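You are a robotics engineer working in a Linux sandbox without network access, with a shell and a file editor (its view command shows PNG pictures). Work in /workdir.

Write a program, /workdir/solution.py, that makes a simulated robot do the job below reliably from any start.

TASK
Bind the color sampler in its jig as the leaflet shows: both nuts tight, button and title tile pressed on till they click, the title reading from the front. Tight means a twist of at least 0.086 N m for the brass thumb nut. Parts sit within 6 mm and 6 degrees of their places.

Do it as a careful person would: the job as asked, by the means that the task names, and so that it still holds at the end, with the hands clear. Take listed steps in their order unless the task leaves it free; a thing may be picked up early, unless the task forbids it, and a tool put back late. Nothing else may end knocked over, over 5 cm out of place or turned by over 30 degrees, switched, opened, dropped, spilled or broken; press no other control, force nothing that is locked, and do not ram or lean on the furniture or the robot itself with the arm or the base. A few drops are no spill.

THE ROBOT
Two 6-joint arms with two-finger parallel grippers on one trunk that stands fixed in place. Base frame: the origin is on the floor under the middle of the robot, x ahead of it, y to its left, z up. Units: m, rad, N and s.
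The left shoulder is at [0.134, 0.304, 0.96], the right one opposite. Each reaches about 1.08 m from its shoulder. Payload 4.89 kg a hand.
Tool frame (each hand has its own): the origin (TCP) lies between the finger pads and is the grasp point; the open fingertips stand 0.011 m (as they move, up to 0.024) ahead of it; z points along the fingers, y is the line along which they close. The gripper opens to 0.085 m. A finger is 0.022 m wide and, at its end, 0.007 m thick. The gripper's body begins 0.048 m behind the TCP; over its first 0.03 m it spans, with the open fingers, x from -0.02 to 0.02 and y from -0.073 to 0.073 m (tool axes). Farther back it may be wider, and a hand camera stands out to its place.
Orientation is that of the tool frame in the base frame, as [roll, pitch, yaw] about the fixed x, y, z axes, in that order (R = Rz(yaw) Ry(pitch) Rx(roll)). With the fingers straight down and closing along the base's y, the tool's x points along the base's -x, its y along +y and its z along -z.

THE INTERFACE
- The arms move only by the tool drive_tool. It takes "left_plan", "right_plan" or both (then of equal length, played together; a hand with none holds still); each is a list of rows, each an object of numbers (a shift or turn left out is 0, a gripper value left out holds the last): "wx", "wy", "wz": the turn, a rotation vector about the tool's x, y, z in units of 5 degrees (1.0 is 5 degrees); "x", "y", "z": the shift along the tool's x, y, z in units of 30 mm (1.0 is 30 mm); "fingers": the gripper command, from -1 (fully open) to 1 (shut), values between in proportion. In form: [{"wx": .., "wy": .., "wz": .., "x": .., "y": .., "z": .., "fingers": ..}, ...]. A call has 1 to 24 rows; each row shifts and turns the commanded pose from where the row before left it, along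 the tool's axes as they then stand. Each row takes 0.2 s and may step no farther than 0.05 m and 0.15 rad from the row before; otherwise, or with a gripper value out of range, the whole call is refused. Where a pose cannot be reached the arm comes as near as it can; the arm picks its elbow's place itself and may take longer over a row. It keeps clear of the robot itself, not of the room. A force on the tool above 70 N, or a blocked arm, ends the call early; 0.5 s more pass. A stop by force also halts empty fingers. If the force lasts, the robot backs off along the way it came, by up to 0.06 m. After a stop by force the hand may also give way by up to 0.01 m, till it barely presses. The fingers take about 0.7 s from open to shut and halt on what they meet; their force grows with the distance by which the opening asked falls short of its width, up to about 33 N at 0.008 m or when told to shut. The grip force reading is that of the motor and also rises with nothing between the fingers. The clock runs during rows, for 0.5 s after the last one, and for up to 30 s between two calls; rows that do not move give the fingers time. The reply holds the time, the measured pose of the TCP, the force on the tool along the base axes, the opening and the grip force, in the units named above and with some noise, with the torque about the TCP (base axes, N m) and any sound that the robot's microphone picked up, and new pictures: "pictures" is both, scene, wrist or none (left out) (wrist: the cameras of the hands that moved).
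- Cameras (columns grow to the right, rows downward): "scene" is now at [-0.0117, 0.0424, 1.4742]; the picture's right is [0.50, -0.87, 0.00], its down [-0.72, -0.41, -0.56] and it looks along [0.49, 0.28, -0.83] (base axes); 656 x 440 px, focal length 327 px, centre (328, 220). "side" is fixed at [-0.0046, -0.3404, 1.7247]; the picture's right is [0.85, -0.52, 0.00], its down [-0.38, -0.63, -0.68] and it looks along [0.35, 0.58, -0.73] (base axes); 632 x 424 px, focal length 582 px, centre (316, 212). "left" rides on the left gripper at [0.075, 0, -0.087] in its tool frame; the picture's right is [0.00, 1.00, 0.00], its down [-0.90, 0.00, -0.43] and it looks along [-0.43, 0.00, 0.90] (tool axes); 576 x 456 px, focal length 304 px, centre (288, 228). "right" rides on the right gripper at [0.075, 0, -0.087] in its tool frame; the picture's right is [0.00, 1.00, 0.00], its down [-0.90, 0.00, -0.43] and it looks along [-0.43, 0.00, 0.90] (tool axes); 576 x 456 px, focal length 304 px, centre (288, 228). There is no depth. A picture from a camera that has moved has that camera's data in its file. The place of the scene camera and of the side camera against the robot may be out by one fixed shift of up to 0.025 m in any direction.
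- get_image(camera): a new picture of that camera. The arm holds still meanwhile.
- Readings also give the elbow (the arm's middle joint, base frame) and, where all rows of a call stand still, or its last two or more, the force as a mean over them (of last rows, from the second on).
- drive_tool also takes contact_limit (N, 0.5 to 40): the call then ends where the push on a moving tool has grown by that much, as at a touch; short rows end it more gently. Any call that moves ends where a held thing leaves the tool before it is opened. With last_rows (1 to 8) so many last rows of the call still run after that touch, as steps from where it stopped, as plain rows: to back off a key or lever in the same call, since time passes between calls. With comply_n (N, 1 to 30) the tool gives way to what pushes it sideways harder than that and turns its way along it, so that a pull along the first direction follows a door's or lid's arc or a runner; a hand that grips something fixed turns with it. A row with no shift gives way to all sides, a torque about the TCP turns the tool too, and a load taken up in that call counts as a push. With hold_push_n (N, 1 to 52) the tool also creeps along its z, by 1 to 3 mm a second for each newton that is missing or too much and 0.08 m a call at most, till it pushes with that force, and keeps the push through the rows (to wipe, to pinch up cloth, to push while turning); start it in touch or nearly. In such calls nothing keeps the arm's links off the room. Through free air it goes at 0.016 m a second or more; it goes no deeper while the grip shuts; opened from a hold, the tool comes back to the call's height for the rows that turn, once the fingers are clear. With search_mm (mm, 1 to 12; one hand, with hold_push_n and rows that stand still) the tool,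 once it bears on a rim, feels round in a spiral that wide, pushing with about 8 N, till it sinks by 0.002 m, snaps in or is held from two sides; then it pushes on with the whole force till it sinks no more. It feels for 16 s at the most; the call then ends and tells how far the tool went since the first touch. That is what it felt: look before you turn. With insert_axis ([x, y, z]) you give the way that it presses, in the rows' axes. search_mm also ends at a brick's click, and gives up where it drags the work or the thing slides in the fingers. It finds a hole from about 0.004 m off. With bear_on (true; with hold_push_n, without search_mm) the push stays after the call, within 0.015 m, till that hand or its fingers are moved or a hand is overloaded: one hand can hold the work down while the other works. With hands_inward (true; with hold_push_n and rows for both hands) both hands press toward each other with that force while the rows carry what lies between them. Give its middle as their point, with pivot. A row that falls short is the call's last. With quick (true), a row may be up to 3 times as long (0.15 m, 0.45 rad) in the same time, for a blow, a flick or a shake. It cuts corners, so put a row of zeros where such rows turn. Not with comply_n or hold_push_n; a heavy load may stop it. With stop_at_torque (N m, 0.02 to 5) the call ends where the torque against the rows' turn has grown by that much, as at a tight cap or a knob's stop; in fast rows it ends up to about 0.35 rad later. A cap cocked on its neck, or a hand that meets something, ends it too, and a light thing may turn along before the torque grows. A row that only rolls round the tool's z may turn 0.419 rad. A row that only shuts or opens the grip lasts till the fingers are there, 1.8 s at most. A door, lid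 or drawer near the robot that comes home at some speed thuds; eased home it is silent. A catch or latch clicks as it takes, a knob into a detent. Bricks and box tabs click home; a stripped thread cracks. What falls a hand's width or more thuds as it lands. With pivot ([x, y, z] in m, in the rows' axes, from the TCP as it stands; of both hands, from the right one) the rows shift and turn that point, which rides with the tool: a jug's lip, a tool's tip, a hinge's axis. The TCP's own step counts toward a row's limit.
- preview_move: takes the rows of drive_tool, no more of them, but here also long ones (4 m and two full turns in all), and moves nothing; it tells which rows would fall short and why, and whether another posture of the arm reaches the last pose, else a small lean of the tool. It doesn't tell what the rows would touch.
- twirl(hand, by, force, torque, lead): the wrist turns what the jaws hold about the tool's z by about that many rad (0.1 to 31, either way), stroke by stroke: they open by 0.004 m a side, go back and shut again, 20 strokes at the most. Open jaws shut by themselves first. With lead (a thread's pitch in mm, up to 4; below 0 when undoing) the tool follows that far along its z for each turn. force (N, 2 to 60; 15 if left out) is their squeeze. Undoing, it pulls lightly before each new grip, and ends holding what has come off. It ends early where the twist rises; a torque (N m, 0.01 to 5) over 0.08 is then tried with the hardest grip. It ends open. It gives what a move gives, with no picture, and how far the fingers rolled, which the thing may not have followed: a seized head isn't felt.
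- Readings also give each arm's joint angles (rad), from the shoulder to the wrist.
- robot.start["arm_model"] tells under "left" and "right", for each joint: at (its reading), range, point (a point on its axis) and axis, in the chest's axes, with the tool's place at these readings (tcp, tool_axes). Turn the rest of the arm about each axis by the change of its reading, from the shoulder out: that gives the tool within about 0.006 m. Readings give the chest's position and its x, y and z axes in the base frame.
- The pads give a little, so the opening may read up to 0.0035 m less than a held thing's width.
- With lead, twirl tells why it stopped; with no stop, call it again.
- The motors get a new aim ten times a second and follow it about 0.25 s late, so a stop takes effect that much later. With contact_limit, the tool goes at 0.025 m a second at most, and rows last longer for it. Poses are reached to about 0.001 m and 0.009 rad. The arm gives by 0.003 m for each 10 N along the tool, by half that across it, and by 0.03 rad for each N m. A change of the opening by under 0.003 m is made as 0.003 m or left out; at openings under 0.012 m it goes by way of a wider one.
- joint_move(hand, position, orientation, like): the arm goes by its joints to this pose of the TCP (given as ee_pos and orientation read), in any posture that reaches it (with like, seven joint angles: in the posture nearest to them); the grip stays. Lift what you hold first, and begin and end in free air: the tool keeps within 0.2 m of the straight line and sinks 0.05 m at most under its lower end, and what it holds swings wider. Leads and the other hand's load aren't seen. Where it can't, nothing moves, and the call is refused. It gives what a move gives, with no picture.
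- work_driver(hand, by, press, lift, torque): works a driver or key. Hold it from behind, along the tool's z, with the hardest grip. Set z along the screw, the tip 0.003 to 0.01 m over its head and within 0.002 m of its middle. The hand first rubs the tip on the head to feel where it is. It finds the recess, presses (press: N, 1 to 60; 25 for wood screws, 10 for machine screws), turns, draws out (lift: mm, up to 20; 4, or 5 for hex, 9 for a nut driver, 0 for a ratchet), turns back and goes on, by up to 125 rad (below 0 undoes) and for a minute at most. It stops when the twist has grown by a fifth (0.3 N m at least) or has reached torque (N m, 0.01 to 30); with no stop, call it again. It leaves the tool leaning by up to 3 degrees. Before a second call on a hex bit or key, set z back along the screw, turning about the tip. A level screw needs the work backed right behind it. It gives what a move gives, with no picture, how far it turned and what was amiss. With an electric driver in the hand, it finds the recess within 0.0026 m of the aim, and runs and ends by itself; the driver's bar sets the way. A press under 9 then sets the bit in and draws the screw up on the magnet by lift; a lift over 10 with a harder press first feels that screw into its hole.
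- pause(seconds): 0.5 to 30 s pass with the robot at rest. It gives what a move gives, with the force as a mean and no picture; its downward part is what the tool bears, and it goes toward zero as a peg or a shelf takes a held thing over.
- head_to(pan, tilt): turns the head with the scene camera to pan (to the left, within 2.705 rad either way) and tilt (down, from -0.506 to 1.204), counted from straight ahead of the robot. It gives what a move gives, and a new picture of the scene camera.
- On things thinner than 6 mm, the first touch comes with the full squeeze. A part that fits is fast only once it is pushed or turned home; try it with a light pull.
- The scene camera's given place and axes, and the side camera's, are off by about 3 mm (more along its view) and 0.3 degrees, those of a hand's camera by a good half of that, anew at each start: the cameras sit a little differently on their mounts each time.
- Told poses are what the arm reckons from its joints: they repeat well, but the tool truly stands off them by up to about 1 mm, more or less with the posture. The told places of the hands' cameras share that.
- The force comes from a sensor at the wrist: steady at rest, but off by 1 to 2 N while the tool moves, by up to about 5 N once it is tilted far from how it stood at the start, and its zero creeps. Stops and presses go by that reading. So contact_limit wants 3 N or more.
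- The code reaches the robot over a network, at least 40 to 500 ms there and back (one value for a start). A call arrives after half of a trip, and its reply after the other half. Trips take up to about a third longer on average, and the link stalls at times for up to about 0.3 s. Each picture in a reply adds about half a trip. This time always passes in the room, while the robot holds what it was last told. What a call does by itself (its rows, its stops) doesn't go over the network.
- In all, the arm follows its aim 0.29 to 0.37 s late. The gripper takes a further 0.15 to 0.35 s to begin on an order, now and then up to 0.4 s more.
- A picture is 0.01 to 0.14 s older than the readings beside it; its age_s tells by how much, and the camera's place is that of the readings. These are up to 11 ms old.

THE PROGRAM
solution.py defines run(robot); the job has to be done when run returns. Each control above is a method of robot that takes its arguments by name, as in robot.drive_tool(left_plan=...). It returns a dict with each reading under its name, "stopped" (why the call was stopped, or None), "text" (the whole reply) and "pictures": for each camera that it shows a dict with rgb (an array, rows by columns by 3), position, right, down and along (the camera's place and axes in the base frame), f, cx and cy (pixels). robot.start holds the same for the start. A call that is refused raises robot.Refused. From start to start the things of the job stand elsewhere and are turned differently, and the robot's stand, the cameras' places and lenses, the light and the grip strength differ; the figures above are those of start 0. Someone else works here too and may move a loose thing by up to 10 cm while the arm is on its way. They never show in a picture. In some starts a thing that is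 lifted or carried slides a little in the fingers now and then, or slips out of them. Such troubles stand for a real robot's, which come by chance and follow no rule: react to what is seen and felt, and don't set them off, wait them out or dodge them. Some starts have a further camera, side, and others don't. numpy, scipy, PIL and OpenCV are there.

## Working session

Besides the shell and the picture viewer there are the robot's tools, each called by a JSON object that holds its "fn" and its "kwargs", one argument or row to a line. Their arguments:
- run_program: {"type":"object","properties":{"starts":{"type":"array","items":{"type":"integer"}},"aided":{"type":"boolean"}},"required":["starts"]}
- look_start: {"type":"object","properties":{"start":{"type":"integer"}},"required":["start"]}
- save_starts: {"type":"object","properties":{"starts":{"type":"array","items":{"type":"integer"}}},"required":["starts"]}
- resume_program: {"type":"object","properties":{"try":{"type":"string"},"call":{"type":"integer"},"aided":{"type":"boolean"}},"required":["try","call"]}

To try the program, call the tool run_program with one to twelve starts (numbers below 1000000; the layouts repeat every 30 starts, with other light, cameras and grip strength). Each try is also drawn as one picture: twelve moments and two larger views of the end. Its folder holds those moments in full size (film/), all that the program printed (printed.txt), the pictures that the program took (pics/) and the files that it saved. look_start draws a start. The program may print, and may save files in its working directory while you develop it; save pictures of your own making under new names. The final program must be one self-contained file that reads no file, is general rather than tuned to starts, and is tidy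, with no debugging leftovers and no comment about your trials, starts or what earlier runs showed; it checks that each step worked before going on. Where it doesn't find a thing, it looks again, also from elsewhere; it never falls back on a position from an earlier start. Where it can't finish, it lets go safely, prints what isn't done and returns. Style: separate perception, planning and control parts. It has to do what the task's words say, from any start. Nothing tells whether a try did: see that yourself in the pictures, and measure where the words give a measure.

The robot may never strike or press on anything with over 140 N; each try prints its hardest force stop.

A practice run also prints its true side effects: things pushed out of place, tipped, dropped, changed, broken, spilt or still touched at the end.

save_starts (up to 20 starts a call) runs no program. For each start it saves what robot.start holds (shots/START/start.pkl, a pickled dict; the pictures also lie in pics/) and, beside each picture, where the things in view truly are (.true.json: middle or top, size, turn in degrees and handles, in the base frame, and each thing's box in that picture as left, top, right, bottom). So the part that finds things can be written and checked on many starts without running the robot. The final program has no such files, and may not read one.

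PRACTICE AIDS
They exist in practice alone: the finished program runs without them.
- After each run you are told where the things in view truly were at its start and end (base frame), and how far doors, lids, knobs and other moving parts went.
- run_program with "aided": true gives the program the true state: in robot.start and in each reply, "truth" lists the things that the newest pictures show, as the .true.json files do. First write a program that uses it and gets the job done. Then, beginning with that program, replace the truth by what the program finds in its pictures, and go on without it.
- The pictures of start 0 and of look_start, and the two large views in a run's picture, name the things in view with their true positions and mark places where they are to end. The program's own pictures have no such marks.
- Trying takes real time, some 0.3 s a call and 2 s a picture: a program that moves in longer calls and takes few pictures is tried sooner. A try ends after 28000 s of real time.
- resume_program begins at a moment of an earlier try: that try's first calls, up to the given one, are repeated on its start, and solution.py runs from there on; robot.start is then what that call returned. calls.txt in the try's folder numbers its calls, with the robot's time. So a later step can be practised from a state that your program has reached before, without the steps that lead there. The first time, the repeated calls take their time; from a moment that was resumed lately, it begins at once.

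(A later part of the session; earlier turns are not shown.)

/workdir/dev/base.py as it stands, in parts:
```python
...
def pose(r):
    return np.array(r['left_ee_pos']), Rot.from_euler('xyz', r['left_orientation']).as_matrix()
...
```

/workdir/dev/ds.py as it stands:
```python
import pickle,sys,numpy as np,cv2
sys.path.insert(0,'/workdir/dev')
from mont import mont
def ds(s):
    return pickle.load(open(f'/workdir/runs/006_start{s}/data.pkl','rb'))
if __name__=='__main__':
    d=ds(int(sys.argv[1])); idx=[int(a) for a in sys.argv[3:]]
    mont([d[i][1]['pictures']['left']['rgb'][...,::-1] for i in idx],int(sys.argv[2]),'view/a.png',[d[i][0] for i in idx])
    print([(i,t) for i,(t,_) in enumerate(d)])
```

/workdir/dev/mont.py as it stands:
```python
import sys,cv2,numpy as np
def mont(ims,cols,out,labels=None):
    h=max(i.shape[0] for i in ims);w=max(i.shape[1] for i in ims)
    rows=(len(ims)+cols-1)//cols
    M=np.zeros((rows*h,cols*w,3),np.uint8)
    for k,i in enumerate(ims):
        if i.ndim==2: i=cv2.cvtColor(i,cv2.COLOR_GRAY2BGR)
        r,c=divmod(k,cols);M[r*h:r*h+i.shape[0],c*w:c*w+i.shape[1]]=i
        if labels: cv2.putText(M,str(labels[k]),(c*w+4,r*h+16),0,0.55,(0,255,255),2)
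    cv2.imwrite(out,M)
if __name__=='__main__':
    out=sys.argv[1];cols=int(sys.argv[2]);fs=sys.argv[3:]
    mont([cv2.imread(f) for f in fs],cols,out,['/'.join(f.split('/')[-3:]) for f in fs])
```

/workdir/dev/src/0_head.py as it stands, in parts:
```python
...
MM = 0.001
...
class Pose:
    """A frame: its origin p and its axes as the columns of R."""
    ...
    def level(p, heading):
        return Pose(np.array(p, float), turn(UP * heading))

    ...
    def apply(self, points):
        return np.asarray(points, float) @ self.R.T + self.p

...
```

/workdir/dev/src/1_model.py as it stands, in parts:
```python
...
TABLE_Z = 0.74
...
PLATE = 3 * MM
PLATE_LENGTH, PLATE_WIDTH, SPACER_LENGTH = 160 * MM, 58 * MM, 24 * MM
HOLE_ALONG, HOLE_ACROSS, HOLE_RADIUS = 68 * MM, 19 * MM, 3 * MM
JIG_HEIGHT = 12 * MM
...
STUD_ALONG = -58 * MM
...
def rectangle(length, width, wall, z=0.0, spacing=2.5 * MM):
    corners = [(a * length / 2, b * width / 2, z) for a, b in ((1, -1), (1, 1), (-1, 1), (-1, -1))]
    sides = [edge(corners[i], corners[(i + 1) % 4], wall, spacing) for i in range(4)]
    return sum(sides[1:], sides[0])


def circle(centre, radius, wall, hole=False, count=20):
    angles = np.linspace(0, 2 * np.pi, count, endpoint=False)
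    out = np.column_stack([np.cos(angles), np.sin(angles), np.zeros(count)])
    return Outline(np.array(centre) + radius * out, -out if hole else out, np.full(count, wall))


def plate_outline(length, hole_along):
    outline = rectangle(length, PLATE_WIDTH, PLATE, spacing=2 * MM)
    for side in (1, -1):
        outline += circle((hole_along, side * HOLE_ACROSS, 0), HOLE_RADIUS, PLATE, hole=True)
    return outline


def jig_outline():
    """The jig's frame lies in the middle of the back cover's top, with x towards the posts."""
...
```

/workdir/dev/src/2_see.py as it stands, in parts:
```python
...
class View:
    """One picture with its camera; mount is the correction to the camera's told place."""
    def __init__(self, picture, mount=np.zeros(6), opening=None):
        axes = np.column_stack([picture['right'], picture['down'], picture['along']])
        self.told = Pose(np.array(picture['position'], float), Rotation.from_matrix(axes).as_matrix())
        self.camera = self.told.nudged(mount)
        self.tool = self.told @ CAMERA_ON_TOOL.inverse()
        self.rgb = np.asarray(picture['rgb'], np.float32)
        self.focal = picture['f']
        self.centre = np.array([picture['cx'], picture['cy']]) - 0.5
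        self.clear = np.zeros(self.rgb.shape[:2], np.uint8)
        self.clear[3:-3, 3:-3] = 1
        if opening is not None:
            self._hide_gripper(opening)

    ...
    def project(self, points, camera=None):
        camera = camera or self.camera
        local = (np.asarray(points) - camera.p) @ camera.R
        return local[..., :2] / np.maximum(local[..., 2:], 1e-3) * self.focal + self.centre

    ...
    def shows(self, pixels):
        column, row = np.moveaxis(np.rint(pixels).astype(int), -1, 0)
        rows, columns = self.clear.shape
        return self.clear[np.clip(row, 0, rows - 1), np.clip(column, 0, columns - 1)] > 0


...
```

View /workdir/view/a.png

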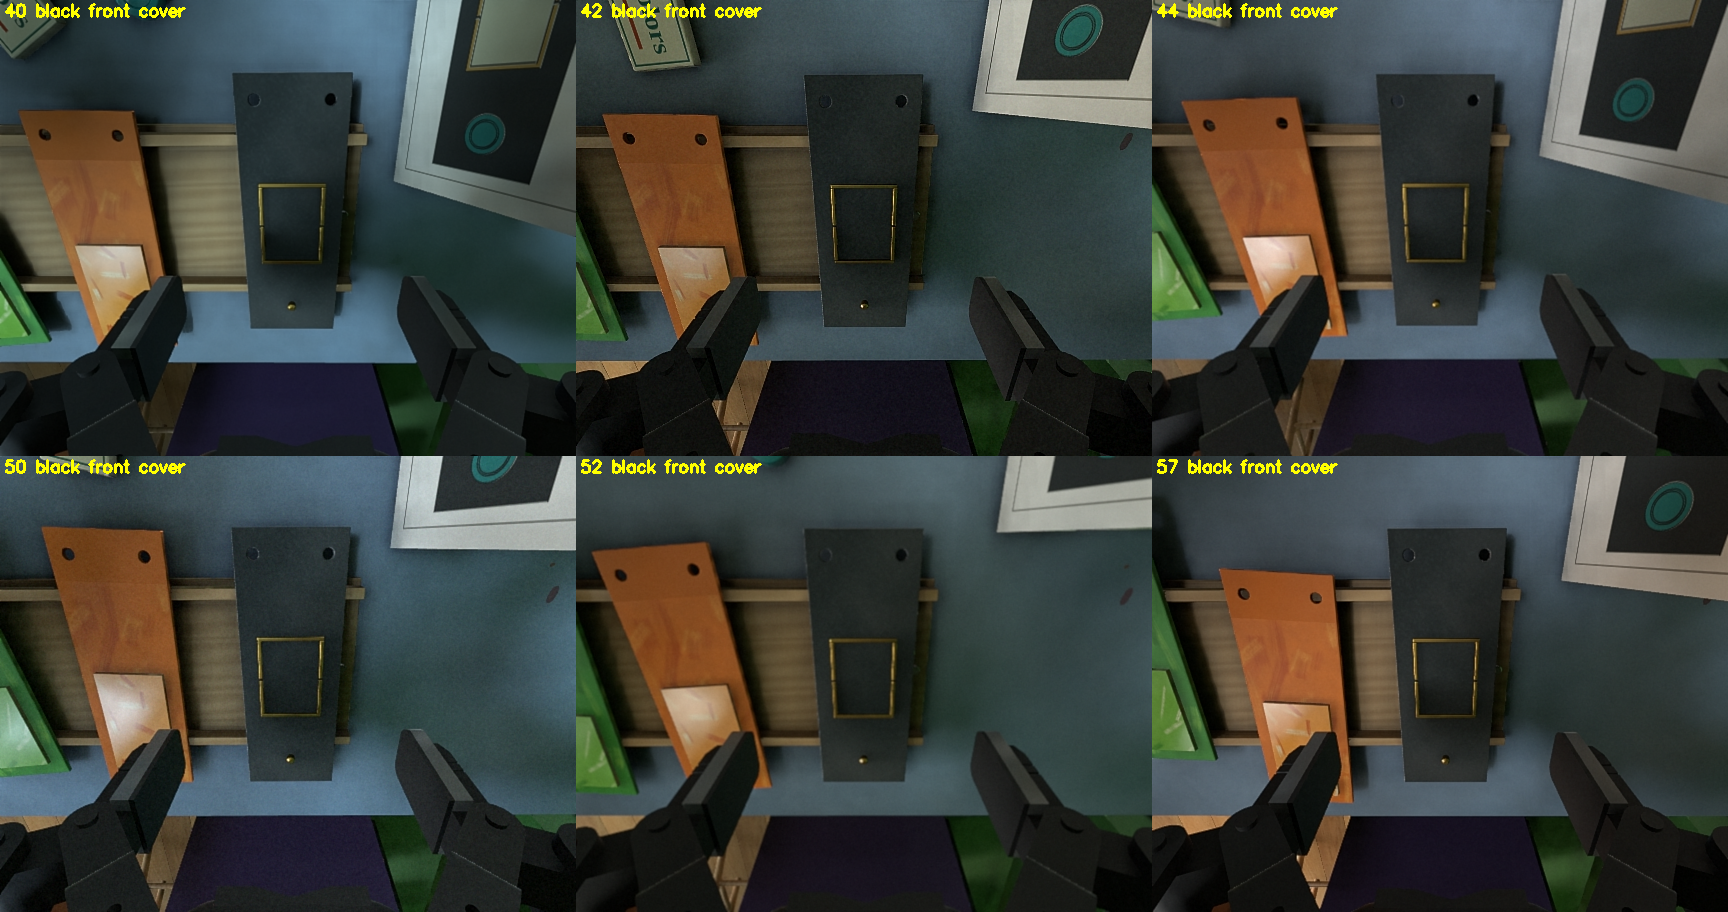

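```bash
cd /workdir && cp -r dev/src dev/src_v0 && python3 - <<'E'
import re
s=open('dev/src/1_model.py').read()
s+='''

def cover_outline():
    rim = rectangle(51 * MM, 37.2 * MM, 0.0, z=1.5 * MM)
    return plate_outline(PLATE_LENGTH, HOLE_ALONG) + rim + circle((STUD_ALONG, 0, 4 * MM), 2.5 * MM, 4 * MM)


@dataclass(eq=False)
class Kind:
    """A kind of part. Its frame lies in the middle of its top, with x along its length."""
    name: str
    colour: str
    length: float
    width: float
    height: float
    outline: Outline
    hole_along: float = None
    round: bool = False

    @property
    def plate(self):
        return self.hole_along is not None

    def distance(self, x, y):
        """How far points of the part's frame lie outside its footprint."""
        if self.round:
            return np.hypot(x, y) - self.width / 2
        return np.maximum(np.abs(x) - self.length / 2, np.abs(y) - self.width / 2)


def leaf(name, colour, outline=plate_outline(PLATE_LENGTH, HOLE_ALONG)):
    return Kind(name, colour, PLATE_LENGTH, PLATE_WIDTH, PLATE, outline, HOLE_ALONG)


JIG = Kind('jig', 'wood', 220 * MM, 100 * MM, JIG_HEIGHT, jig_outline())
SPACER = Kind('spacer', 'cream', SPACER_LENGTH, PLATE_WIDTH, PLATE, plate_outline(SPACER_LENGTH, 0.0), 0.0)
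COVER = leaf('front cover', 'black', cover_outline())
NUT = Kind('nut', 'gold', 14 * MM, 14 * MM, 11 * MM,
           circle((0, 0, 0), 7 * MM, 11 * MM, count=40) + circle((0, 0, 0), 2.5 * MM, 11 * MM, hole=True), round=True)
BUTTON = Kind('button', 'teal', 22 * MM, 22 * MM, 9 * MM, circle((0, 0, 0), 11 * MM, 9 * MM, count=48), round=True)
TILE = Kind('title tile', 'cream', 46 * MM, 32 * MM, 8 * MM, rectangle(46 * MM, 32 * MM, 8 * MM, spacing=1.5 * MM))

# What the leaflet shows on the back cover, from the bottom up.
STACK = [leaf('blue leaf', 'blue'), SPACER, leaf('green leaf', 'green'), SPACER, leaf('yellow leaf', 'gold'), SPACER,
         leaf('orange leaf', 'orange'), SPACER, leaf('red leaf', 'red'), SPACER, COVER]

# Mean and spread of log(red / green), log(blue / green) and log(brightness).
COLOURS = {
    'table': ((-0.21, 0.08, 4.4), (0.09, 0.09, 0.45)),
    'shade': ((-0.30, -0.05, 3.9), (0.09, 0.09, 0.35)),
    'black': ((-0.13, -0.04, 3.6), (0.08, 0.08, 0.30)),
    'cream': ((-0.03, -0.14, 4.9), (0.08, 0.08, 0.40)),
    'wood': ((0.14, -0.33, 4.5), (0.08, 0.10, 0.60)),
    'gold': ((0.09, -0.90, 4.2), (0.12, 0.28, 0.60)),
    'orange': ((0.47, -0.87, 4.4), (0.12, 0.25, 0.50)),
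    'red': ((0.92, -0.33, 3.8), (0.20, 0.20, 0.50)),
    'green': ((-0.54, -0.72, 4.3), (0.18, 0.22, 0.50)),
    'blue': ((-0.52, 0.50, 3.9), (0.14, 0.15, 0.50)),
    'teal': ((-1.15, -0.02, 4.2), (0.25, 0.12, 0.50)),
}
'''
open('dev/src/1_model.py','w').write(s)
E
cat > dev/src/3_find.py <<'E'


# ======================================================================== perception: finding parts by colour and shape

def colour_shares(view):
    """For each colour of the kit, how likely each pixel is to be of it."""
    if view.shares is None:
        logs = np.log(cv2.GaussianBlur(view.rgb, (0, 0), 0.8) + 6)
        features = np.dstack([logs[..., 0] - logs[..., 1], logs[..., 2] - logs[..., 1], logs.mean(2)]) - view.cast
        odds = {name: ((1 + (((features - mean) / spread) ** 2).sum(2) / 8) ** -5.5 / np.prod(spread)).astype(np.float32)
                for name, (mean, spread) in COLOURS.items()}
        total = sum(odds.values())
        view.shares = {name: value / total for name, value in odds.items()}
    return view.shares


def chart_of(view, image, points):
    """The image's values where the view shows these points, and zero elsewhere."""
    pixels = view.project(points).astype(np.float32)
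    return cv2.remap(image, pixels[..., 0], pixels[..., 1], cv2.INTER_LINEAR) * view.shows(pixels)


def grid(low, high, cell, z):
    x, y = np.meshgrid(np.arange(low[0], high[0], cell), np.arange(low[1], high[1], cell), indexing='ij')
    return np.dstack([x, y, np.full_like(x, z)])


def stencil(kind, heading, cell):
    """Weights that answer 1 to the part's colour inside its footprint and other colours round it."""
    half = int((np.hypot(kind.length, kind.width) / 2) / cell) + 7
    x, y = np.mgrid[-half:half + 1, -half:half + 1] * cell
    c, s = np.cos(heading), np.sin(heading)
    x, y = c * x + s * y, c * y - s * x
    distance = kind.distance(x, y)
    inside, outside = distance < -0.5 * cell, (distance > cell) & (distance < 4.5 * cell)
    against = outside / outside.sum()
    if kind is JIG:
        cover = COVER.distance(x, y) < 0
        inside &= ~cover
        against = (against + cover / cover.sum()) / 2
    return ((inside / inside.sum() - against) / 2).astype(np.float32)


@dataclass
class Sighting:
    """Where a view seems to show a part; the heading holds for either end."""
    pose: Pose
    score: float
    view: View


def search(view, kind, low, high, z, least=0.3):
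    """The places between the corners low and high where the view shows the part's colour in its shape."""
    cell = float(np.clip(kind.width / 14, 1 * MM, 3 * MM)) if kind is not SPACER else 1.5 * MM
    margin = max(kind.length, kind.width) / 2 + 5 * cell
    points = grid(np.asarray(low[:2]) - margin, np.asarray(high[:2]) + margin, cell, z)
    chart = chart_of(view, 2 * colour_shares(view)[kind.colour] - 1, points)
    headings = [np.pi / 2] if kind.round else np.arange(0, np.pi, np.pi / 36)
    scores = np.array([cv2.filter2D(chart, -1, stencil(kind, h, cell), borderType=cv2.BORDER_CONSTANT) for h in headings])
    best = scores.max(0) * np.all((points[..., :2] >= low[:2]) & (points[..., :2] <= high[:2]), axis=2)
    span = int(min(kind.length, kind.width) / cell) | 1
    peaks = np.argwhere((best >= least) & (best == cv2.dilate(best, np.ones((span + 4, span + 4)))))
    found = [Sighting(Pose.level(points[i, j], headings[scores[:, i, j].argmax()]), float(best[i, j]), view)
             for i, j in peaks]
    return sorted(found, key=lambda sighting: -sighting.score)
E
python3 - <<'E'
s=open('/workdir/dev/src/2_see.py').read()
s=s.replace("""        self.clear = np.zeros(self.rgb.shape[:2], np.uint8)
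""","""        self.cast, self.shares = np.zeros(3), None
        self.clear = np.zeros(self.rgb.shape[:2], np.uint8)
""")
open('/workdir/dev/src/2_see.py','w').write(s)
E
cat > dev/tsearch.py <<'E'
import sys,time; sys.path.insert(0,'/workdir/dev')
from ds import *; from lib import *; import geo
m=S()
NAME={'blue leaf':'blue painted leaf','green leaf':'green painted leaf','yellow leaf':'yellow painted leaf','orange leaf':'orange painted leaf','red leaf':'red painted leaf','front cover':'black front cover','spacer':'cream spacer strip','nut':'brass thumb nut','button':'teal button','title tile':'title tile'}
kinds=[k for k in dict.fromkeys(m.STACK)]+[m.NUT,m.BUTTON,m.TILE]
if __name__=='__main__':
  for s in (35,36,37,40,42,44,46,47,50,52,57,58):
    d=ds(s); T={}
    for _,r in d:
        for t in r.get('truth') or []: T[(t['name'],tuple(t['centre']))]=t
    T=list(T.values())
    jy=[t for t in T if t['name']=='black front cover'][0]['centre'][1]+.285
    views=[m.View(d[i][1]['pictures']['left'],opening=0.085) for i in (1,2)]
    t0=time.time(); out=[]
    j=sum([m.search(v,m.JIG,(0.3,-0.1),(0.7,0.8),0.748) for v in views],[])
    out.append('jig '+' '.join(f'{x.score:.2f}({(x.pose.p[0]-.49)*1e3:.0f},{(x.pose.p[1]-jy)*1e3:.0f})' for x in j))
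    for k in kinds:
        z=0.7565 if k.plate else 0.74+k.height
        f=sum([m.search(v,k,(0.27,jy-.42),(0.68,jy+.42),z,0.25) for v in views],[])
        f=[x for x in f if not(x.pose.p[0]>0.6 and abs(x.pose.p[1]-jy+.02)<.21)]
        tt=[t for t in T if t['name']==NAME[k.name]]
        got=[]; used=set()
        for t in tt:
            c=[x for x in f if np.linalg.norm(x.pose.p[:2]-t['centre'][:2])<0.015]
            used|={id(x) for x in c}
            got.append(max([x.score for x in c],default=0))
        false=[x for x in f if id(x) not in used]
        out.append(f"{k.name[:6]} {min(got):.2f}"+''.join(f' !{x.score:.2f}({x.pose.p[0]:.2f},{x.pose.p[1]-jy:.2f})' for x in sorted(false,key=lambda x:-x.score)[:2]))
    print(s,f'{time.time()-t0:.1f}s',' | '.join(out))
E
python3 dev/tsearch.py
```

```text
35 3.4s jig 0.70(0,-3) 0.73(0,0) 0.32(-78,-3) | blue l 0.93 !0.25(0.57,0.35) !0.25(0.57,-0.36) | spacer 0.85 !0.58(0.43,-0.18) !0.50(0.27,0.03) | green  0.98 !0.25(0.57,0.35) !0.25(0.57,-0.36) | yellow 0.89 !0.25(0.57,-0.03) | orange 0.94 !0.25(0.57,-0.03) !0.25(0.57,-0.36) | red le 0.62 !0.25(0.57,-0.36) !0.25(0.57,-0.03) | front  0.43 !0.58(0.49,-0.00) !0.48(0.49,0.00) | nut 0.55 !0.48(0.31,0.19) !0.46(0.34,0.34) | button 0.55 !0.26(0.51,0.33) !0.25(0.51,-0.33) | title  0.97 !0.77(0.36,0.06) !0.77(0.36,-0.12)
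36 3.4s jig 0.70(0,0) 0.30(-81,0) 0.73(0,3) 0.32(-78,3) | blue l 0.92 !0.25(0.57,0.03) !0.25(0.57,-0.36) | spacer 0.85 !0.70(0.60,-0.18) !0.65(0.60,-0.16) | green  0.86 !0.25(0.57,0.03) !0.25(0.57,-0.36) | yellow 0.94 !0.25(0.57,0.03) !0.25(0.57,-0.03) | orange 0.91 !0.37(0.50,-0.34) !0.25(0.57,0.03) | red le 0.65 !0.25(0.57,0.03) !0.25(0.57,-0.36) | front  0.43 !0.62(0.49,-0.00) !0.43(0.49,0.00) | nut 0.68 !0.48(0.33,0.37) !0.47(0.35,0.22) | button 0.97 !0.25(0.51,0.05) !0.25(0.51,-0.05) | title  0.96 !0.77(0.36,0.06) !0.77(0.37,0.01)
37 3.4s jig 0.80(0,-3) 0.33(-78,-3) 0.30(-9,282) 0.78(0,0) 0.35(-81,0) | blue l 0.88 !0.39(0.53,0.35) !0.26(0.57,-0.35) | spacer 0.87 !0.67(0.62,-0.26) !0.59(0.45,-0.15) | green  0.99 !0.26(0.57,-0.35) !0.25(0.57,-0.03) | yellow 0.91 | orange 0.89 !0.39(0.51,-0.35) | red le 0.75 !0.25(0.57,-0.35) | front  0.42 !0.71(0.49,-0.00) !0.57(0.49,0.00) | nut 0.50 !0.47(0.31,0.20) !0.45(0.36,0.19) | button 0.97 !0.63(0.67,-0.26) !0.26(0.51,0.05) | title  0.91 !0.74(0.34,0.01) !0.73(0.36,-0.05)
40 3.4s jig 0.35(0,3) | blue l 0.90 !0.25(0.57,0.03) !0.25(0.57,-0.03) | spacer 0.66 !0.63(0.45,-0.00) !0.55(0.45,-0.08) | green  0.99 !0.25(0.57,-0.03) !0.25(0.57,0.03) | yellow 0.92 | orange 0.74 !0.30(0.58,0.32) !0.25(0.57,0.03) | red le 0.00 !0.25(0.57,0.03) !0.25(0.57,-0.36) | front  0.00 !0.25(0.57,0.36) | nut 0.43 !0.50(0.34,0.22) !0.48(0.32,0.36) | button 0.94 !0.78(0.66,-0.23) !0.25(0.51,0.05) | title  0.77 !0.68(0.37,0.06) !0.63(0.36,-0.07)
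42 3.2s jig 0.77(0,0) 0.33(-78,3) 0.75(0,0) 0.34(-78,0) | blue l 0.81 !0.26(0.57,0.03) !0.25(0.57,-0.03) | spacer 0.90 !0.55(0.44,-0.18) !0.43(0.27,0.03) | green  0.98 !0.26(0.57,0.03) !0.25(0.57,-0.03) | yellow 0.91 !0.25(0.57,0.03) | orange 0.94 !0.28(0.56,0.31) !0.26(0.57,0.03) | red le 0.35 !0.26(0.57,0.03) !0.25(0.57,-0.35) | front  0.44 !0.68(0.49,-0.00) !0.46(0.49,0.00) | nut 0.73 !0.48(0.53,0.10) !0.48(0.31,0.24) | button 0.98 !0.25(0.50,-0.05) !0.25(0.51,0.33) | title  0.93 !0.73(0.37,-0.06) !0.73(0.36,-0.01)
44 3.3s jig 0.77(0,-3) 0.33(-78,-3) 0.76(0,-3) 0.34(-78,-3) | blue l 0.96 !0.40(0.51,0.34) !0.25(0.57,-0.36) | spacer 0.82 !0.60(0.43,-0.16) !0.52(0.66,-0.25) | green  0.99 !0.25(0.57,-0.36) !0.25(0.57,0.36) | yellow 0.91 | orange 0.94 !0.38(0.50,-0.35) !0.25(0.57,0.03) | red le 0.34 !0.25(0.57,-0.36) !0.25(0.57,0.03) | front  0.44 !0.59(0.49,-0.00) !0.49(0.49,0.00) | nut 0.00 !0.47(0.34,0.22) !0.46(0.39,0.22) | button 0.94 !0.26(0.51,-0.05) !0.26(0.51,-0.33) | title  0.95 !0.75(0.37,0.06) !0.75(0.36,0.00)
46 2.9s jig 0.75(0,0) 0.34(-81,0) 0.77(-3,-3) 0.35(-81,-3) | blue l 0.93 !0.39(0.51,0.34) !0.26(0.57,-0.36) | spacer 0.83 !0.57(0.43,-0.17) !0.48(0.27,-0.02) | green  0.99 !0.26(0.57,0.36) !0.26(0.57,-0.36) | yellow 0.95 | orange 0.93 !0.37(0.50,-0.34) !0.25(0.57,0.36) | red le 0.00 !0.66(0.63,0.30) !0.25(0.57,-0.36) | front  0.44 !0.64(0.49,-0.00) !0.34(0.49,0.00) | nut 0.72 !0.49(0.33,0.35) !0.48(0.32,0.20) | button 0.94 !0.26(0.51,0.33) !0.26(0.51,-0.05) | title  0.92 !0.72(0.37,0.11) !0.70(0.36,0.07)
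47 3.3s jig 0.80(0,-1) 0.35(-78,-4) 0.76(0,-4) 0.35(-78,-4) | blue l 0.90 !0.41(0.51,0.34) !0.25(0.57,-0.36) | spacer 0.90 !0.71(0.32,-0.30) !0.56(0.44,-0.14) | green  0.69 !0.25(0.57,-0.36) !0.25(0.57,-0.03) | yellow 0.89 | orange 0.94 !0.25(0.57,-0.36) !0.25(0.57,-0.03) | red le 0.60 !0.25(0.57,-0.36) !0.25(0.57,-0.03) | front  0.44 !0.71(0.49,0.00) !0.68(0.49,-0.01) | nut 0.72 !0.46(0.33,0.22) !0.45(0.38,0.23) | button 0.95 !0.25(0.51,0.33) !0.25(0.50,-0.05) | title  0.91 !0.83(0.32,-0.31) !0.72(0.35,0.00)
50 3.4s jig 0.45(0,1) 0.61(0,1) | blue l 0.97 !0.25(0.57,-0.36) !0.25(0.57,-0.03) | spacer 0.80 !0.57(0.45,-0.16) !0.45(0.45,-0.00) | green  0.99 !0.26(0.57,-0.36) !0.25(0.57,-0.03) | yellow 0.93 !0.25(0.57,-0.36) | orange 0.86 !0.34(0.50,-0.34) !0.25(0.57,-0.36) | red le 0.64 !0.26(0.57,-0.36) !0.25(0.57,-0.03) | front  0.35 !0.47(0.49,-0.00) !0.26(0.27,0.02) | nut 0.70 !0.49(0.34,0.19) !0.47(0.32,0.34) | button 0.96 !0.26(0.51,-0.33) !0.25(0.51,0.33) | title  0.86 !0.74(0.36,0.06) !0.74(0.36,0.01)
52 3.3s jig 0.80(0,0) 0.34(-81,0) 0.78(0,3) 0.36(-81,0) | blue l 0.88 !0.25(0.57,-0.35) !0.25(0.57,-0.02) | spacer 0.83 !0.57(0.43,-0.14) !0.50(0.63,0.21) | green  0.99 !0.25(0.57,-0.35) !0.25(0.57,-0.03) | yellow 0.90 !0.25(0.57,-0.03) | orange 0.95 !0.36(0.50,-0.34) !0.26(0.57,-0.03) | red le 0.63 !0.25(0.57,-0.03) !0.25(0.57,-0.35) | front  0.41 !0.67(0.49,-0.00) !0.58(0.49,0.00) | nut 0.73 !0.46(0.33,0.23) !0.45(0.35,0.38) | button 0.96 !0.25(0.51,-0.05) !0.25(0.51,-0.33) | title  0.88 !0.72(0.37,-0.04) !0.71(0.37,-0.05)
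57 3.5s jig 0.78(3,2) 0.34(-78,2) 0.30(24,188) 0.76(3,5) 0.34(-75,2) | blue l 0.94 !0.37(0.50,0.34) !0.25(0.57,-0.03) | spacer 0.87 !0.58(0.45,-0.14) !0.52(0.45,-0.12) | green  0.98 !0.25(0.57,0.36) !0.25(0.57,-0.03) | yellow 0.91 | orange 0.95 | red le 0.72 | front  0.44 !0.62(0.49,0.00) !0.37(0.49,0.01) | nut 0.46 !0.47(0.34,0.21) !0.46(0.39,0.21) | button 0.96 !0.26(0.51,0.33) | title  0.91 !0.72(0.37,0.07) !0.72(0.37,-0.05)
58 3.4s jig 0.74(0,0) 0.32(-81,0) 0.76(0,0) 0.34(-81,3) | blue l 0.90 !0.40(0.52,0.35) !0.25(0.57,0.03) | spacer 0.88 !0.59(0.45,-0.14) !0.51(0.45,-0.12) | green  0.99 !0.25(0.57,0.36) !0.25(0.57,0.03) | yellow 0.93 !0.25(0.57,-0.03) | orange 0.93 !0.25(0.57,-0.03) !0.25(0.57,0.03) | red le 0.38 !0.26(0.57,-0.03) !0.25(0.57,0.03) | front  0.45 !0.72(0.49,-0.00) !0.53(0.49,0.00) | nut 0.57 !0.49(0.30,0.21) !0.47(0.32,0.36) | button 0.97 !0.26(0.51,0.33) !0.25(0.51,-0.05) | title  0.94 !0.78(0.36,-0.12) !0.77(0.36,-0.00)
```

```bash
cd /workdir && cat > dev/tcol.py <<'E'
import sys,time; sys.path.insert(0,'/workdir/dev')
from tsearch import *
def feats(v):
    logs=np.log(cv2.GaussianBlur(v.rgb,(0,0),0.8)+6)
    return np.dstack([logs[...,0]-logs[...,1],logs[...,2]-logs[...,1],logs.mean(2)])
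def samp(v,F,P):
    px=v.project(P); ok=v.shows(px); px=np.rint(px[ok]).astype(int)
    return F[px[:,1],px[:,0]]
R={}
for s in (35,36,37,40,42,44,46,47,50,52,57,58):
    d=ds(s); T={}
    for _,r in d:
        for t in r.get('truth') or []: T[(t['name'],tuple(t['centre']))]=t
    T=list(T.values())
    jy=[t for t in T if t['name']=='black front cover'][0]['centre'][1]+.285
    idx=[1,2]+(list(range(3,len(d))) if s in (40,42,44,50,52,57) else [3,4])
    views=[m.View(d[i][1]['pictures']['left'],opening=0.085) for i in idx]
    Fs=[feats(v) for v in views]
    g=m.grid((0.28,jy-.4),(0.6,jy+.4),0.003,0.74).reshape(-1,3)
    tab=np.median(np.vstack([samp(v,F,g) for v,F in zip(views[:2],Fs)]),0)
    loc=m.grid((-.105,-.046),(.105,.046),0.002,-0.004).reshape(-1,3); loc=loc[m.COVER.distance(loc[:,0],loc[:,1])>0.003]
    J=m.Pose.level([.49,jy,.752],np.pi/2)
    wood=np.median(np.vstack([samp(v,F,J.apply(loc)) for v,F in zip(views[:2],Fs)]),0)
    print(s,'table',tab.round(2),'wood',wood.round(2),'diff',(wood-tab).round(2))
    for k in kinds:
        for t in T:
            if t['name']!=NAME[k.name]: continue
            loc=m.grid((-.08,-.03),(.08,.03),0.001 if k.length<.1 else .002,0).reshape(-1,3); loc=loc[k.distance(loc[:,0],loc[:,1])<(-0.004 if k.length>.1 else -0.002)]
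            if k is m.NUT: loc=loc[np.hypot(loc[:,0],loc[:,1])>0.003]
            P=m.Pose.level([*t['centre'][:2],0.7565 if k.plate else .74+k.height],np.radians(t['yaw'])).apply(loc)
            for v,F in zip(views,Fs):
                x=samp(v,F,P)
                if len(x)>0.5*len(P): R.setdefault(k.name,[]).append((x[np.random.randint(len(x),size=200)],tab,wood))
    g=m.grid((0.275,jy-.19),(0.32,jy+.19),0.003,0.74).reshape(-1,3)
    g2=np.vstack([m.grid((0.61,jy+a),(0.7,jy+b),0.003,0.74).reshape(-1,3) for a,b in ((-.4,-.27),(.22,.4))])
    for v,F in zip(views,Fs):
        for n,P in (('table',g),('shade',g2),('wood',J.apply(loc0:=(lambda l:l[m.COVER.distance(l[:,0],l[:,1])>0.003])(m.grid((-.105,-.046),(.105,.046),0.002,-0.004).reshape(-1,3))))):
            x=samp(v,F,P)
            if len(x)>0.3*len(P): R.setdefault(n,[]).append((x[np.random.randint(len(x),size=200)],tab,wood))
mt=np.mean([r[1] for r in R['table']],0); mw=np.mean([r[2] for r in R['table']],0); print('mean',mt,mw)
for n,L in R.items():
    o=f'{n:12s}'
    for ref in (None,1,2):
        X=np.vstack([r[0]-(0 if ref is None else r[ref]-(mt,mw)[ref-1]) for r in L]); med=np.median(X,0); sd=(np.percentile(X,90,0)-np.percentile(X,10,0))/2.56
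        o+=f' | {med.round(2)} {sd.round(2)}'
    print(o)
E
python3 dev/tcol.py
```

```text
35 table [-0.2   0.06  4.46] wood [ 0.11 -0.3   4.63] diff [ 0.31 -0.37  0.17]
36 table [-0.21  0.08  4.48] wood [ 0.12 -0.3   4.7 ] diff [ 0.32 -0.38  0.22]
37 table [-0.14  0.06  4.47] wood [ 0.19 -0.34  4.69] diff [ 0.32 -0.4   0.23]
40 table [-0.29  0.13  4.86] wood [ 0.03 -0.26  5.13] diff [ 0.32 -0.4   0.27]
42 table [-0.19  0.03  4.4 ] wood [ 0.13 -0.36  4.66] diff [ 0.32 -0.39  0.26]
44 table [-0.16  0.09  4.58] wood [ 0.17 -0.31  4.77] diff [ 0.32 -0.4   0.18]
46 table [-0.16  0.04  4.6 ] wood [ 0.14 -0.34  4.82] diff [ 0.31 -0.38  0.21]
47 table [-0.17  0.03  4.3 ] wood [ 0.16 -0.37  4.48] diff [ 0.32 -0.4   0.18]
50 table [-0.24  0.12  4.53] wood [ 0.08 -0.27  4.74] diff [ 0.32 -0.38  0.21]
52 table [-0.16  0.01  4.45] wood [ 0.16 -0.39  4.65] diff [ 0.32 -0.39  0.21]
57 table [-0.15  0.08  4.61] wood [ 0.17 -0.32  4.85] diff [ 0.32 -0.4   0.25]
58 table [-0.19  0.09  4.36] wood [ 0.14 -0.3   4.6 ] diff [ 0.33 -0.39  0.25]
mean [-0.1904  0.0718  4.5409] [ 0.1295 -0.3209  4.7626]
blue leaf    | [-0.49  0.49  3.89] [0.11 0.11 0.25] | [-0.5   0.5   3.93] [0.1  0.1  0.28] | [-0.5   0.5   3.92] [0.1  0.1  0.29]
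spacer       | [-0.02 -0.15  4.83] [0.06 0.05 0.26] | [-0.02 -0.14  4.86] [0.02 0.04 0.28] | [-0.03 -0.14  4.86] [0.02 0.04 0.28]
green leaf   | [-0.56 -0.69  4.31] [0.13 0.15 0.3 ] | [-0.57 -0.68  4.34] [0.12 0.15 0.29] | [-0.57 -0.68  4.33] [0.12 0.15 0.3 ]
yellow leaf  | [ 0.09 -1.    4.36] [0.06 0.24 0.27] | [ 0.1  -1.01  4.4 ] [0.04 0.24 0.29] | [ 0.1  -1.01  4.4 ] [0.04 0.24 0.3 ]
orange leaf  | [ 0.5  -0.83  4.41] [0.11 0.21 0.33] | [ 0.52 -0.85  4.42] [0.09 0.2  0.31] | [ 0.52 -0.85  4.41] [0.09 0.2  0.32]
red leaf     | [ 0.8  -0.31  3.8 ] [0.24 0.18 0.25] | [ 0.8 -0.3  3.8] [0.23 0.18 0.26] | [ 0.8  -0.31  3.79] [0.23 0.18 0.27]
front cover  | [-0.12 -0.05  3.73] [0.08 0.12 0.28] | [-0.13 -0.04  3.75] [0.06 0.12 0.3 ] | [-0.13 -0.04  3.75] [0.06 0.12 0.3 ]
nut          | [ 0.12 -0.77  3.99] [0.07 0.23 0.37] | [ 0.13 -0.77  3.99] [0.05 0.23 0.44] | [ 0.13 -0.78  3.99] [0.05 0.23 0.45]
button       | [-1.17 -0.01  4.27] [0.24 0.05 0.31] | [-1.18 -0.01  4.32] [0.22 0.04 0.26] | [-1.18 -0.01  4.32] [0.22 0.04 0.27]
title tile   | [-0.04 -0.13  4.95] [0.06 0.06 0.26] | [-0.05 -0.13  5.  ] [0.05 0.04 0.24] | [-0.05 -0.13  4.99] [0.05 0.04 0.24]
table        | [-0.17  0.07  4.32] [0.07 0.06 0.24] | [-0.19  0.07  4.35] [0.03 0.04 0.23] | [-0.2   0.07  4.35] [0.03 0.04 0.23]
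shade        | [-0.21 -0.    4.04] [0.46 0.18 0.28] | [-0.22  0.01  4.08] [0.44 0.18 0.28] | [-0.23  0.01  4.08] [0.44 0.18 0.3 ]
wood         | [ 0.14 -0.34  4.5 ] [0.06 0.06 0.29] | [ 0.13 -0.34  4.53] [0.02 0.05 0.3 ] | [ 0.13 -0.34  4.53] [0.02 0.05 0.3 ]
```

```bash
cd /workdir && python3 - <<'E'
s=open('dev/src/1_model.py').read()
i=s.index("# Mean and spread of log")
s=s[:i]+'''# Mean and spread of log(red / green), log(blue / green) and log(brightness), with the bench as the white balance.
BENCH_COLOUR = np.array([-0.19, 0.07, 4.54])
COLOURS = {
    'table': ((-0.19, 0.07, 4.35), (0.05, 0.05, 0.40)),
    'shade': ((-0.31, -0.02, 4.05), (0.07, 0.07, 0.30)),
    'black': ((-0.13, -0.04, 3.65), (0.07, 0.05, 0.32)),
    'cream': ((-0.03, -0.14, 4.90), (0.05, 0.05, 0.35)),
    'wood': ((0.13, -0.34, 4.50), (0.05, 0.07, 0.50)),
    'gold': ((0.11, -0.88, 4.20), (0.07, 0.27, 0.50)),
    'orange': ((0.50, -0.85, 4.40), (0.12, 0.22, 0.40)),
    'red': ((0.80, -0.30, 3.80), (0.24, 0.18, 0.35)),
    'green': ((-0.57, -0.68, 4.30), (0.15, 0.18, 0.40)),
    'blue': ((-0.50, 0.50, 3.90), (0.12, 0.12, 0.35)),
    'teal': ((-1.18, 0.00, 4.30), (0.25, 0.08, 0.35)),
}
'''
open('dev/src/1_model.py','w').write(s)
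s=open('dev/src/2_see.py').read()
s=s.replace("        self.cast, self.shares = np.zeros(3), None\n","        self.shares = None\n")
open('dev/src/2_see.py','w').write(s)
E
cat > dev/src/3_find.py <<'E'


# ======================================================================== perception: finding parts by colour and shape

def grid(low, high, cell, z):
    x, y = np.meshgrid(np.arange(low[0], high[0], cell), np.arange(low[1], high[1], cell), indexing='ij')
    return np.dstack([x, y, np.full_like(x, z)])


def chart(view, image, points):
    """The image's values at a grid of points, and which of these points the view shows."""
    pixels = view.project(points).astype(np.float32)
    return cv2.remap(image, pixels[..., 0], pixels[..., 1], cv2.INTER_LINEAR), view.shows(pixels)


def colour_features(view):
    logs = np.log(cv2.GaussianBlur(view.rgb, (0, 0), 0.8) + 6)
    return np.dstack([logs[..., 0] - logs[..., 1], logs[..., 2] - logs[..., 1], logs.mean(2)])


class Palette:
    """Tells the kit's colours apart in one camera, whose cast it takes from a view of the bench."""

    def __init__(self, view, low, high):
        features, shown = chart(view, colour_features(view), grid(low, high, 3 * MM, TABLE_Z))
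        self.cast = np.median(features[shown], axis=0) - BENCH_COLOUR

    def share(self, view, *colours):
        """How likely each pixel is to be of one of these colours."""
        if view.shares is None:
            features = colour_features(view) - self.cast
            odds = {name: (1 + (((features - mean) / spread) ** 2).sum(2) / 8) ** -5.5 / np.prod(spread)
                    for name, (mean, spread) in COLOURS.items()}
            total = sum(odds.values())
            view.shares = {name: (value / total).astype(np.float32) for name, value in odds.items()}
        return sum(view.shares[colour] for colour in colours)


def stencils(kind, heading, cell):
    """The weights of the cells that have the part's colour, and of those that lack it."""
    half = int(np.hypot(kind.length, kind.width) / 2 / cell) + 5
    x, y = np.mgrid[-half:half + 1, -half:half + 1] * cell
    c, s = np.cos(heading), np.sin(heading)
    x, y = c * x + s * y, c * y - s * x
    distance = kind.distance(x, y)
    inside, outside = distance < -0.5 * cell, (distance > 1.5 * cell) & (distance < 4.5 * cell)
    if kind is JIG:
        inside &= COVER.distance(x, y) > 0
        outside |= COVER.distance(x, y) < -cell
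    if kind is NUT:
        inside &= np.hypot(x, y) > 3 * MM
    return [(cells / cells.sum()).astype(np.float32) for cells in (inside, outside)]


@dataclass
class Sighting:
    """Where a view seems to show a part; the heading holds for either end."""
    pose: Pose
    score: float
    view: View


def search(view, palette, kind, low, high, z, least=0.25):
    """The places between the corners low and high where the view shows the part's colour in its shape."""
    cell = float(np.clip(min(kind.length, kind.width) / 18, 1 * MM, 3 * MM))
    margin = max(kind.length, kind.width) / 2 + 5 * cell
    points = grid(np.asarray(low[:2]) - margin, np.asarray(high[:2]) + margin, cell, z)
    share, shown = chart(view, palette.share(view, kind.colour), points)
    layers = np.dstack([share * shown, shown]).astype(np.float32)
    headings = [np.pi / 2] if kind.round else np.arange(0, np.pi, np.pi / 30)
    scores = []
    for heading in headings:
        inside, outside = (cv2.filter2D(layers, -1, weights, borderType=cv2.BORDER_CONSTANT)
                           for weights in stencils(kind, heading, cell))
        contrast = inside[..., 0] / (inside[..., 1] + 1e-3) - 1.5 * outside[..., 0] / (outside[..., 1] + 1e-3)
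        scores.append(contrast * np.clip(2 * np.minimum(inside[..., 1], outside[..., 1] + 0.1) - 0.6, 0, 1))
    scores = np.array(scores)
    best = scores.max(0)
    span = int(min(kind.length, kind.width) / cell) + 4 | 1
    within = np.all((points[..., :2] >= low[:2]) & (points[..., :2] <= high[:2]), axis=2)
    peaks = np.argwhere(within & (best >= least) & (best == cv2.dilate(best, np.ones((span, span)))))
    found = [Sighting(Pose.level(points[i, j], headings[scores[:, i, j].argmax()]), float(best[i, j]), view)
             for i, j in peaks]
    return sorted(found, key=lambda sighting: -sighting.score)
E
sed -i 's/m.search(v,/m.search(v,pal,/g; s/    t0=time.time(); out=\[\]/    t0=time.time(); out=[]; pal=m.Palette(views[0],(0.28,jy-.1),(0.6,jy+.4))/; s/z,0.25)/z,0.2)/' dev/tsearch.py; python3 dev/tsearch.py
```

```text
35 11.1s jig 0.89(0,0) 0.30(-81,-3) 0.90(0,-3) 0.33(-189,-282) 0.31(-78,-3) | blue l 0.96 | spacer 0.83 !0.46(0.43,-0.18) | green  0.99 | yellow 0.90 | orange 0.98 | red le 0.00 !0.80(0.54,0.27) | front  0.00 !0.67(0.49,-0.00) !0.54(0.55,-0.27) | nut 0.52 !0.33(0.53,0.10) !0.30(0.48,0.05) | button 0.64 | title  0.99 !0.69(0.36,-0.12) !0.68(0.36,-0.01)
36 10.9s jig 0.89(-3,0) 0.31(-84,-3) 0.26(-171,288) 0.91(0,0) 0.32(-186,-282) 0.31(-78,3) | blue l 0.97 | spacer 0.91 !0.62(0.59,-0.18) !0.53(0.59,-0.16) | green  0.88 | yellow 0.95 | orange 0.95 | red le 0.00 !0.83(0.54,0.27) | front  0.00 !0.78(0.49,-0.00) !0.59(0.55,-0.27) | nut 0.66 !0.31(0.53,0.10) !0.29(0.48,0.10) | button 0.98 | title  0.99 !0.69(0.37,0.01) !0.69(0.36,-0.07)
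37 10.7s jig 0.92(0,-3) 0.29(-78,-6) 0.89(-3,0) 0.32(-171,-285) 0.31(-81,3) | blue l 0.98 | spacer 0.90 !0.58(0.46,-0.14) !0.53(0.62,-0.26) | green  1.00 | yellow 0.95 | orange 0.96 | red le 0.90 | front  0.00 !0.80(0.49,-0.00) !0.60(0.49,0.00) | nut 0.63 !0.34(0.52,0.10) !0.31(0.48,0.10) | button 0.97 !0.78(0.67,-0.26) | title  0.98 !0.69(0.37,0.06) !0.68(0.36,0.01)
40 10.4s jig 0.90(0,0) 0.30(-78,3) 0.90(0,3) 0.31(-78,3) | blue l 0.98 | spacer 0.91 !0.63(0.61,-0.23) !0.47(0.41,-0.17) | green  1.00 | yellow 0.97 | orange 0.96 | red le 0.00 !0.54(0.61,0.28) | front  0.00 !0.84(0.49,-0.00) !0.66(0.55,-0.27) | nut 0.66 !0.33(0.53,0.10) !0.27(0.49,0.10) | button 0.96 !0.66(0.66,-0.23) | title  0.98 !0.68(0.37,-0.12) !0.68(0.37,0.12)
42 11.3s jig 0.88(0,3) 0.30(-78,0) 0.90(0,0) 0.34(-189,-279) 0.31(-78,3) | blue l 0.98 | spacer 0.91 !0.46(0.44,-0.18) | green  0.99 | yellow 0.93 | orange 0.96 | red le 0.56 | front  0.00 !0.79(0.49,-0.00) !0.60(0.55,-0.27) | nut 0.76 !0.39(0.53,0.10) !0.29(0.49,0.10) | button 0.98 | title  0.94 !0.66(0.37,0.06) !0.66(0.36,0.00)
44 11.6s jig 0.92(0,-3) 0.31(-78,-57) 0.26(-171,282) 0.91(0,-3) 0.33(-180,-285) 0.32(-78,-3) | blue l 0.98 | spacer 0.86 !0.51(0.62,-0.24) !0.47(0.43,-0.16) | green  1.00 | yellow 0.95 | orange 0.96 | red le 0.00 !0.48(0.58,0.28) | front  0.00 !0.76(0.49,-0.00) !0.62(0.49,0.00) | nut 0.00 !0.35(0.53,0.10) !0.30(0.48,0.10) | button 0.97 | title  0.99 !0.67(0.36,-0.07) !0.67(0.37,0.07)
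46 11.3s jig 0.88(-3,0) 0.31(-84,-54) 0.27(-174,285) 0.90(-3,-3) 0.33(-177,-282) 0.32(-81,0) | blue l 0.96 | spacer 0.91 !0.46(0.43,-0.17) !0.40(0.66,-0.23) | green  0.98 | yellow 0.96 | orange 0.95 | red le 0.00 !0.83(0.63,0.28) | front  0.00 !0.81(0.49,-0.01) !0.62(0.54,-0.27) | nut 0.76 !0.35(0.52,0.09) !0.28(0.48,0.09) | button 0.95 | title  0.96 !0.68(0.37,0.12) !0.65(0.35,-0.07)
47 11.3s jig 0.92(0,-1) 0.32(-84,-4) 0.25(117,287) 0.89(0,-4) 0.32(-78,2) 0.26(-189,-274) | blue l 0.97 | spacer 0.93 !0.61(0.32,-0.31) !0.45(0.44,-0.14) | green  0.71 | yellow 0.90 | orange 0.95 | red le 0.00 !0.74(0.56,0.27) | front  0.00 !0.70(0.49,0.00) !0.64(0.49,-0.01) | nut 0.70 !0.33(0.53,0.09) !0.29(0.48,0.05) | button 0.94 | title  0.97 !0.76(0.32,-0.31) !0.70(0.36,0.11)
50 11.3s jig 0.89(0,1) 0.32(-183,289) 0.29(-84,-2) 0.90(0,1) 0.33(-180,-290) 0.31(-78,1) 0.27(-78,67) | blue l 0.97 | spacer 0.91 !0.49(0.44,-0.13) !0.48(0.44,-0.16) | green  1.00 | yellow 0.96 | orange 0.95 | red le 0.00 !0.83(0.54,0.27) | front  0.00 !0.79(0.49,-0.00) !0.61(0.55,-0.27) | nut 0.72 !0.34(0.53,0.10) !0.26(0.34,0.19) | button 0.97 | title  0.99 !0.70(0.37,-0.12) !0.70(0.36,-0.05)
52 11.2s jig 0.89(0,0) 0.30(-84,0) 0.26(-174,288) 0.88(0,3) 0.31(-84,0) 0.30(-186,-282) | blue l 0.98 | spacer 0.87 !0.52(0.43,-0.13) !0.47(0.42,-0.14) | green  0.99 | yellow 0.95 | orange 0.96 | red le 0.00 !0.82(0.55,0.27) | front  0.00 !0.74(0.49,-0.00) !0.54(0.49,0.00) | nut 0.70 !0.33(0.52,0.10) !0.29(0.48,0.10) | button 0.97 | title  0.95 !0.69(0.36,0.07) !0.67(0.36,0.06)
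57 11.1s jig 0.91(3,2) 0.31(-81,2) 0.90(3,2) 0.31(-75,5) 0.31(-171,-268) | blue l 0.96 | spacer 0.91 !0.55(0.45,-0.13) !0.45(0.45,-0.13) | green  0.98 | yellow 0.95 | orange 0.96 | red le 0.00 !0.87(0.63,0.28) | front  0.00 !0.86(0.49,0.00) !0.72(0.49,0.01) | nut 0.59 !0.48(0.53,0.10) !0.38(0.49,0.10) | button 0.98 | title  0.95 !0.66(0.38,0.07) !0.65(0.37,0.00)
58 11.0s jig 0.89(0,0) 0.32(-84,0) 0.90(-3,0) 0.34(-189,-282) 0.31(-81,3) | blue l 0.97 | spacer 0.86 !0.56(0.45,-0.13) !0.48(0.45,-0.14) | green  0.99 | yellow 0.96 | orange 0.97 | red le 0.00 !0.55(0.59,0.28) | front  0.00 !0.82(0.49,-0.00) !0.61(0.54,-0.27) | nut 0.59 !0.32(0.52,0.10) !0.29(0.48,0.10) | button 0.97 | title  0.97 !0.72(0.36,-0.12) !0.69(0.36,-0.01)
```

```bash
cd /workdir && python3 - <<'E'
import sys; sys.path.insert(0,'dev')
from tsearch import *
ims=[]
for s,i in ((44,1),(44,2),(35,1),(40,2)):
    d=ds(s); v=m.View(d[i][1]['pictures']['left'],opening=0.085); v1=m.View(d[1][1]['pictures']['left'],opening=0.085)
    jy=v1.tool.p[1]-.19
    pal=m.Palette(v1,(0.28,jy-.1),(0.6,jy+.4)); pal.share(v,'gold')
    C=dict(table=(200,160,120),shade=(120,110,60),black=(0,0,0),cream=(255,255,255),wood=(110,170,210),gold=(0,230,230),orange=(0,130,255),red=(0,0,220),green=(0,200,0),blue=(255,0,0),teal=(200,200,0))
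    im=sum(v.shares[k][...,None]*np.array(c) for k,c in C.items())*np.where(v.clear[...,None]>0,1,0.5)
    ims+= [bgr(v),im.astype(np.uint8)]
    if s==44: print([t['centre'] for t in d[1][1]['truth'] if 'nut' in t['name']],jy)
mont(ims,4,'view/a.png')
E
```

```text
[[0.454, 0.457, 0.745], [0.56, 0.333, 0.745]] 0.31522187533117957
[[0.454, 0.457, 0.745], [0.56, 0.333, 0.745]] 0.31522187533117957
```

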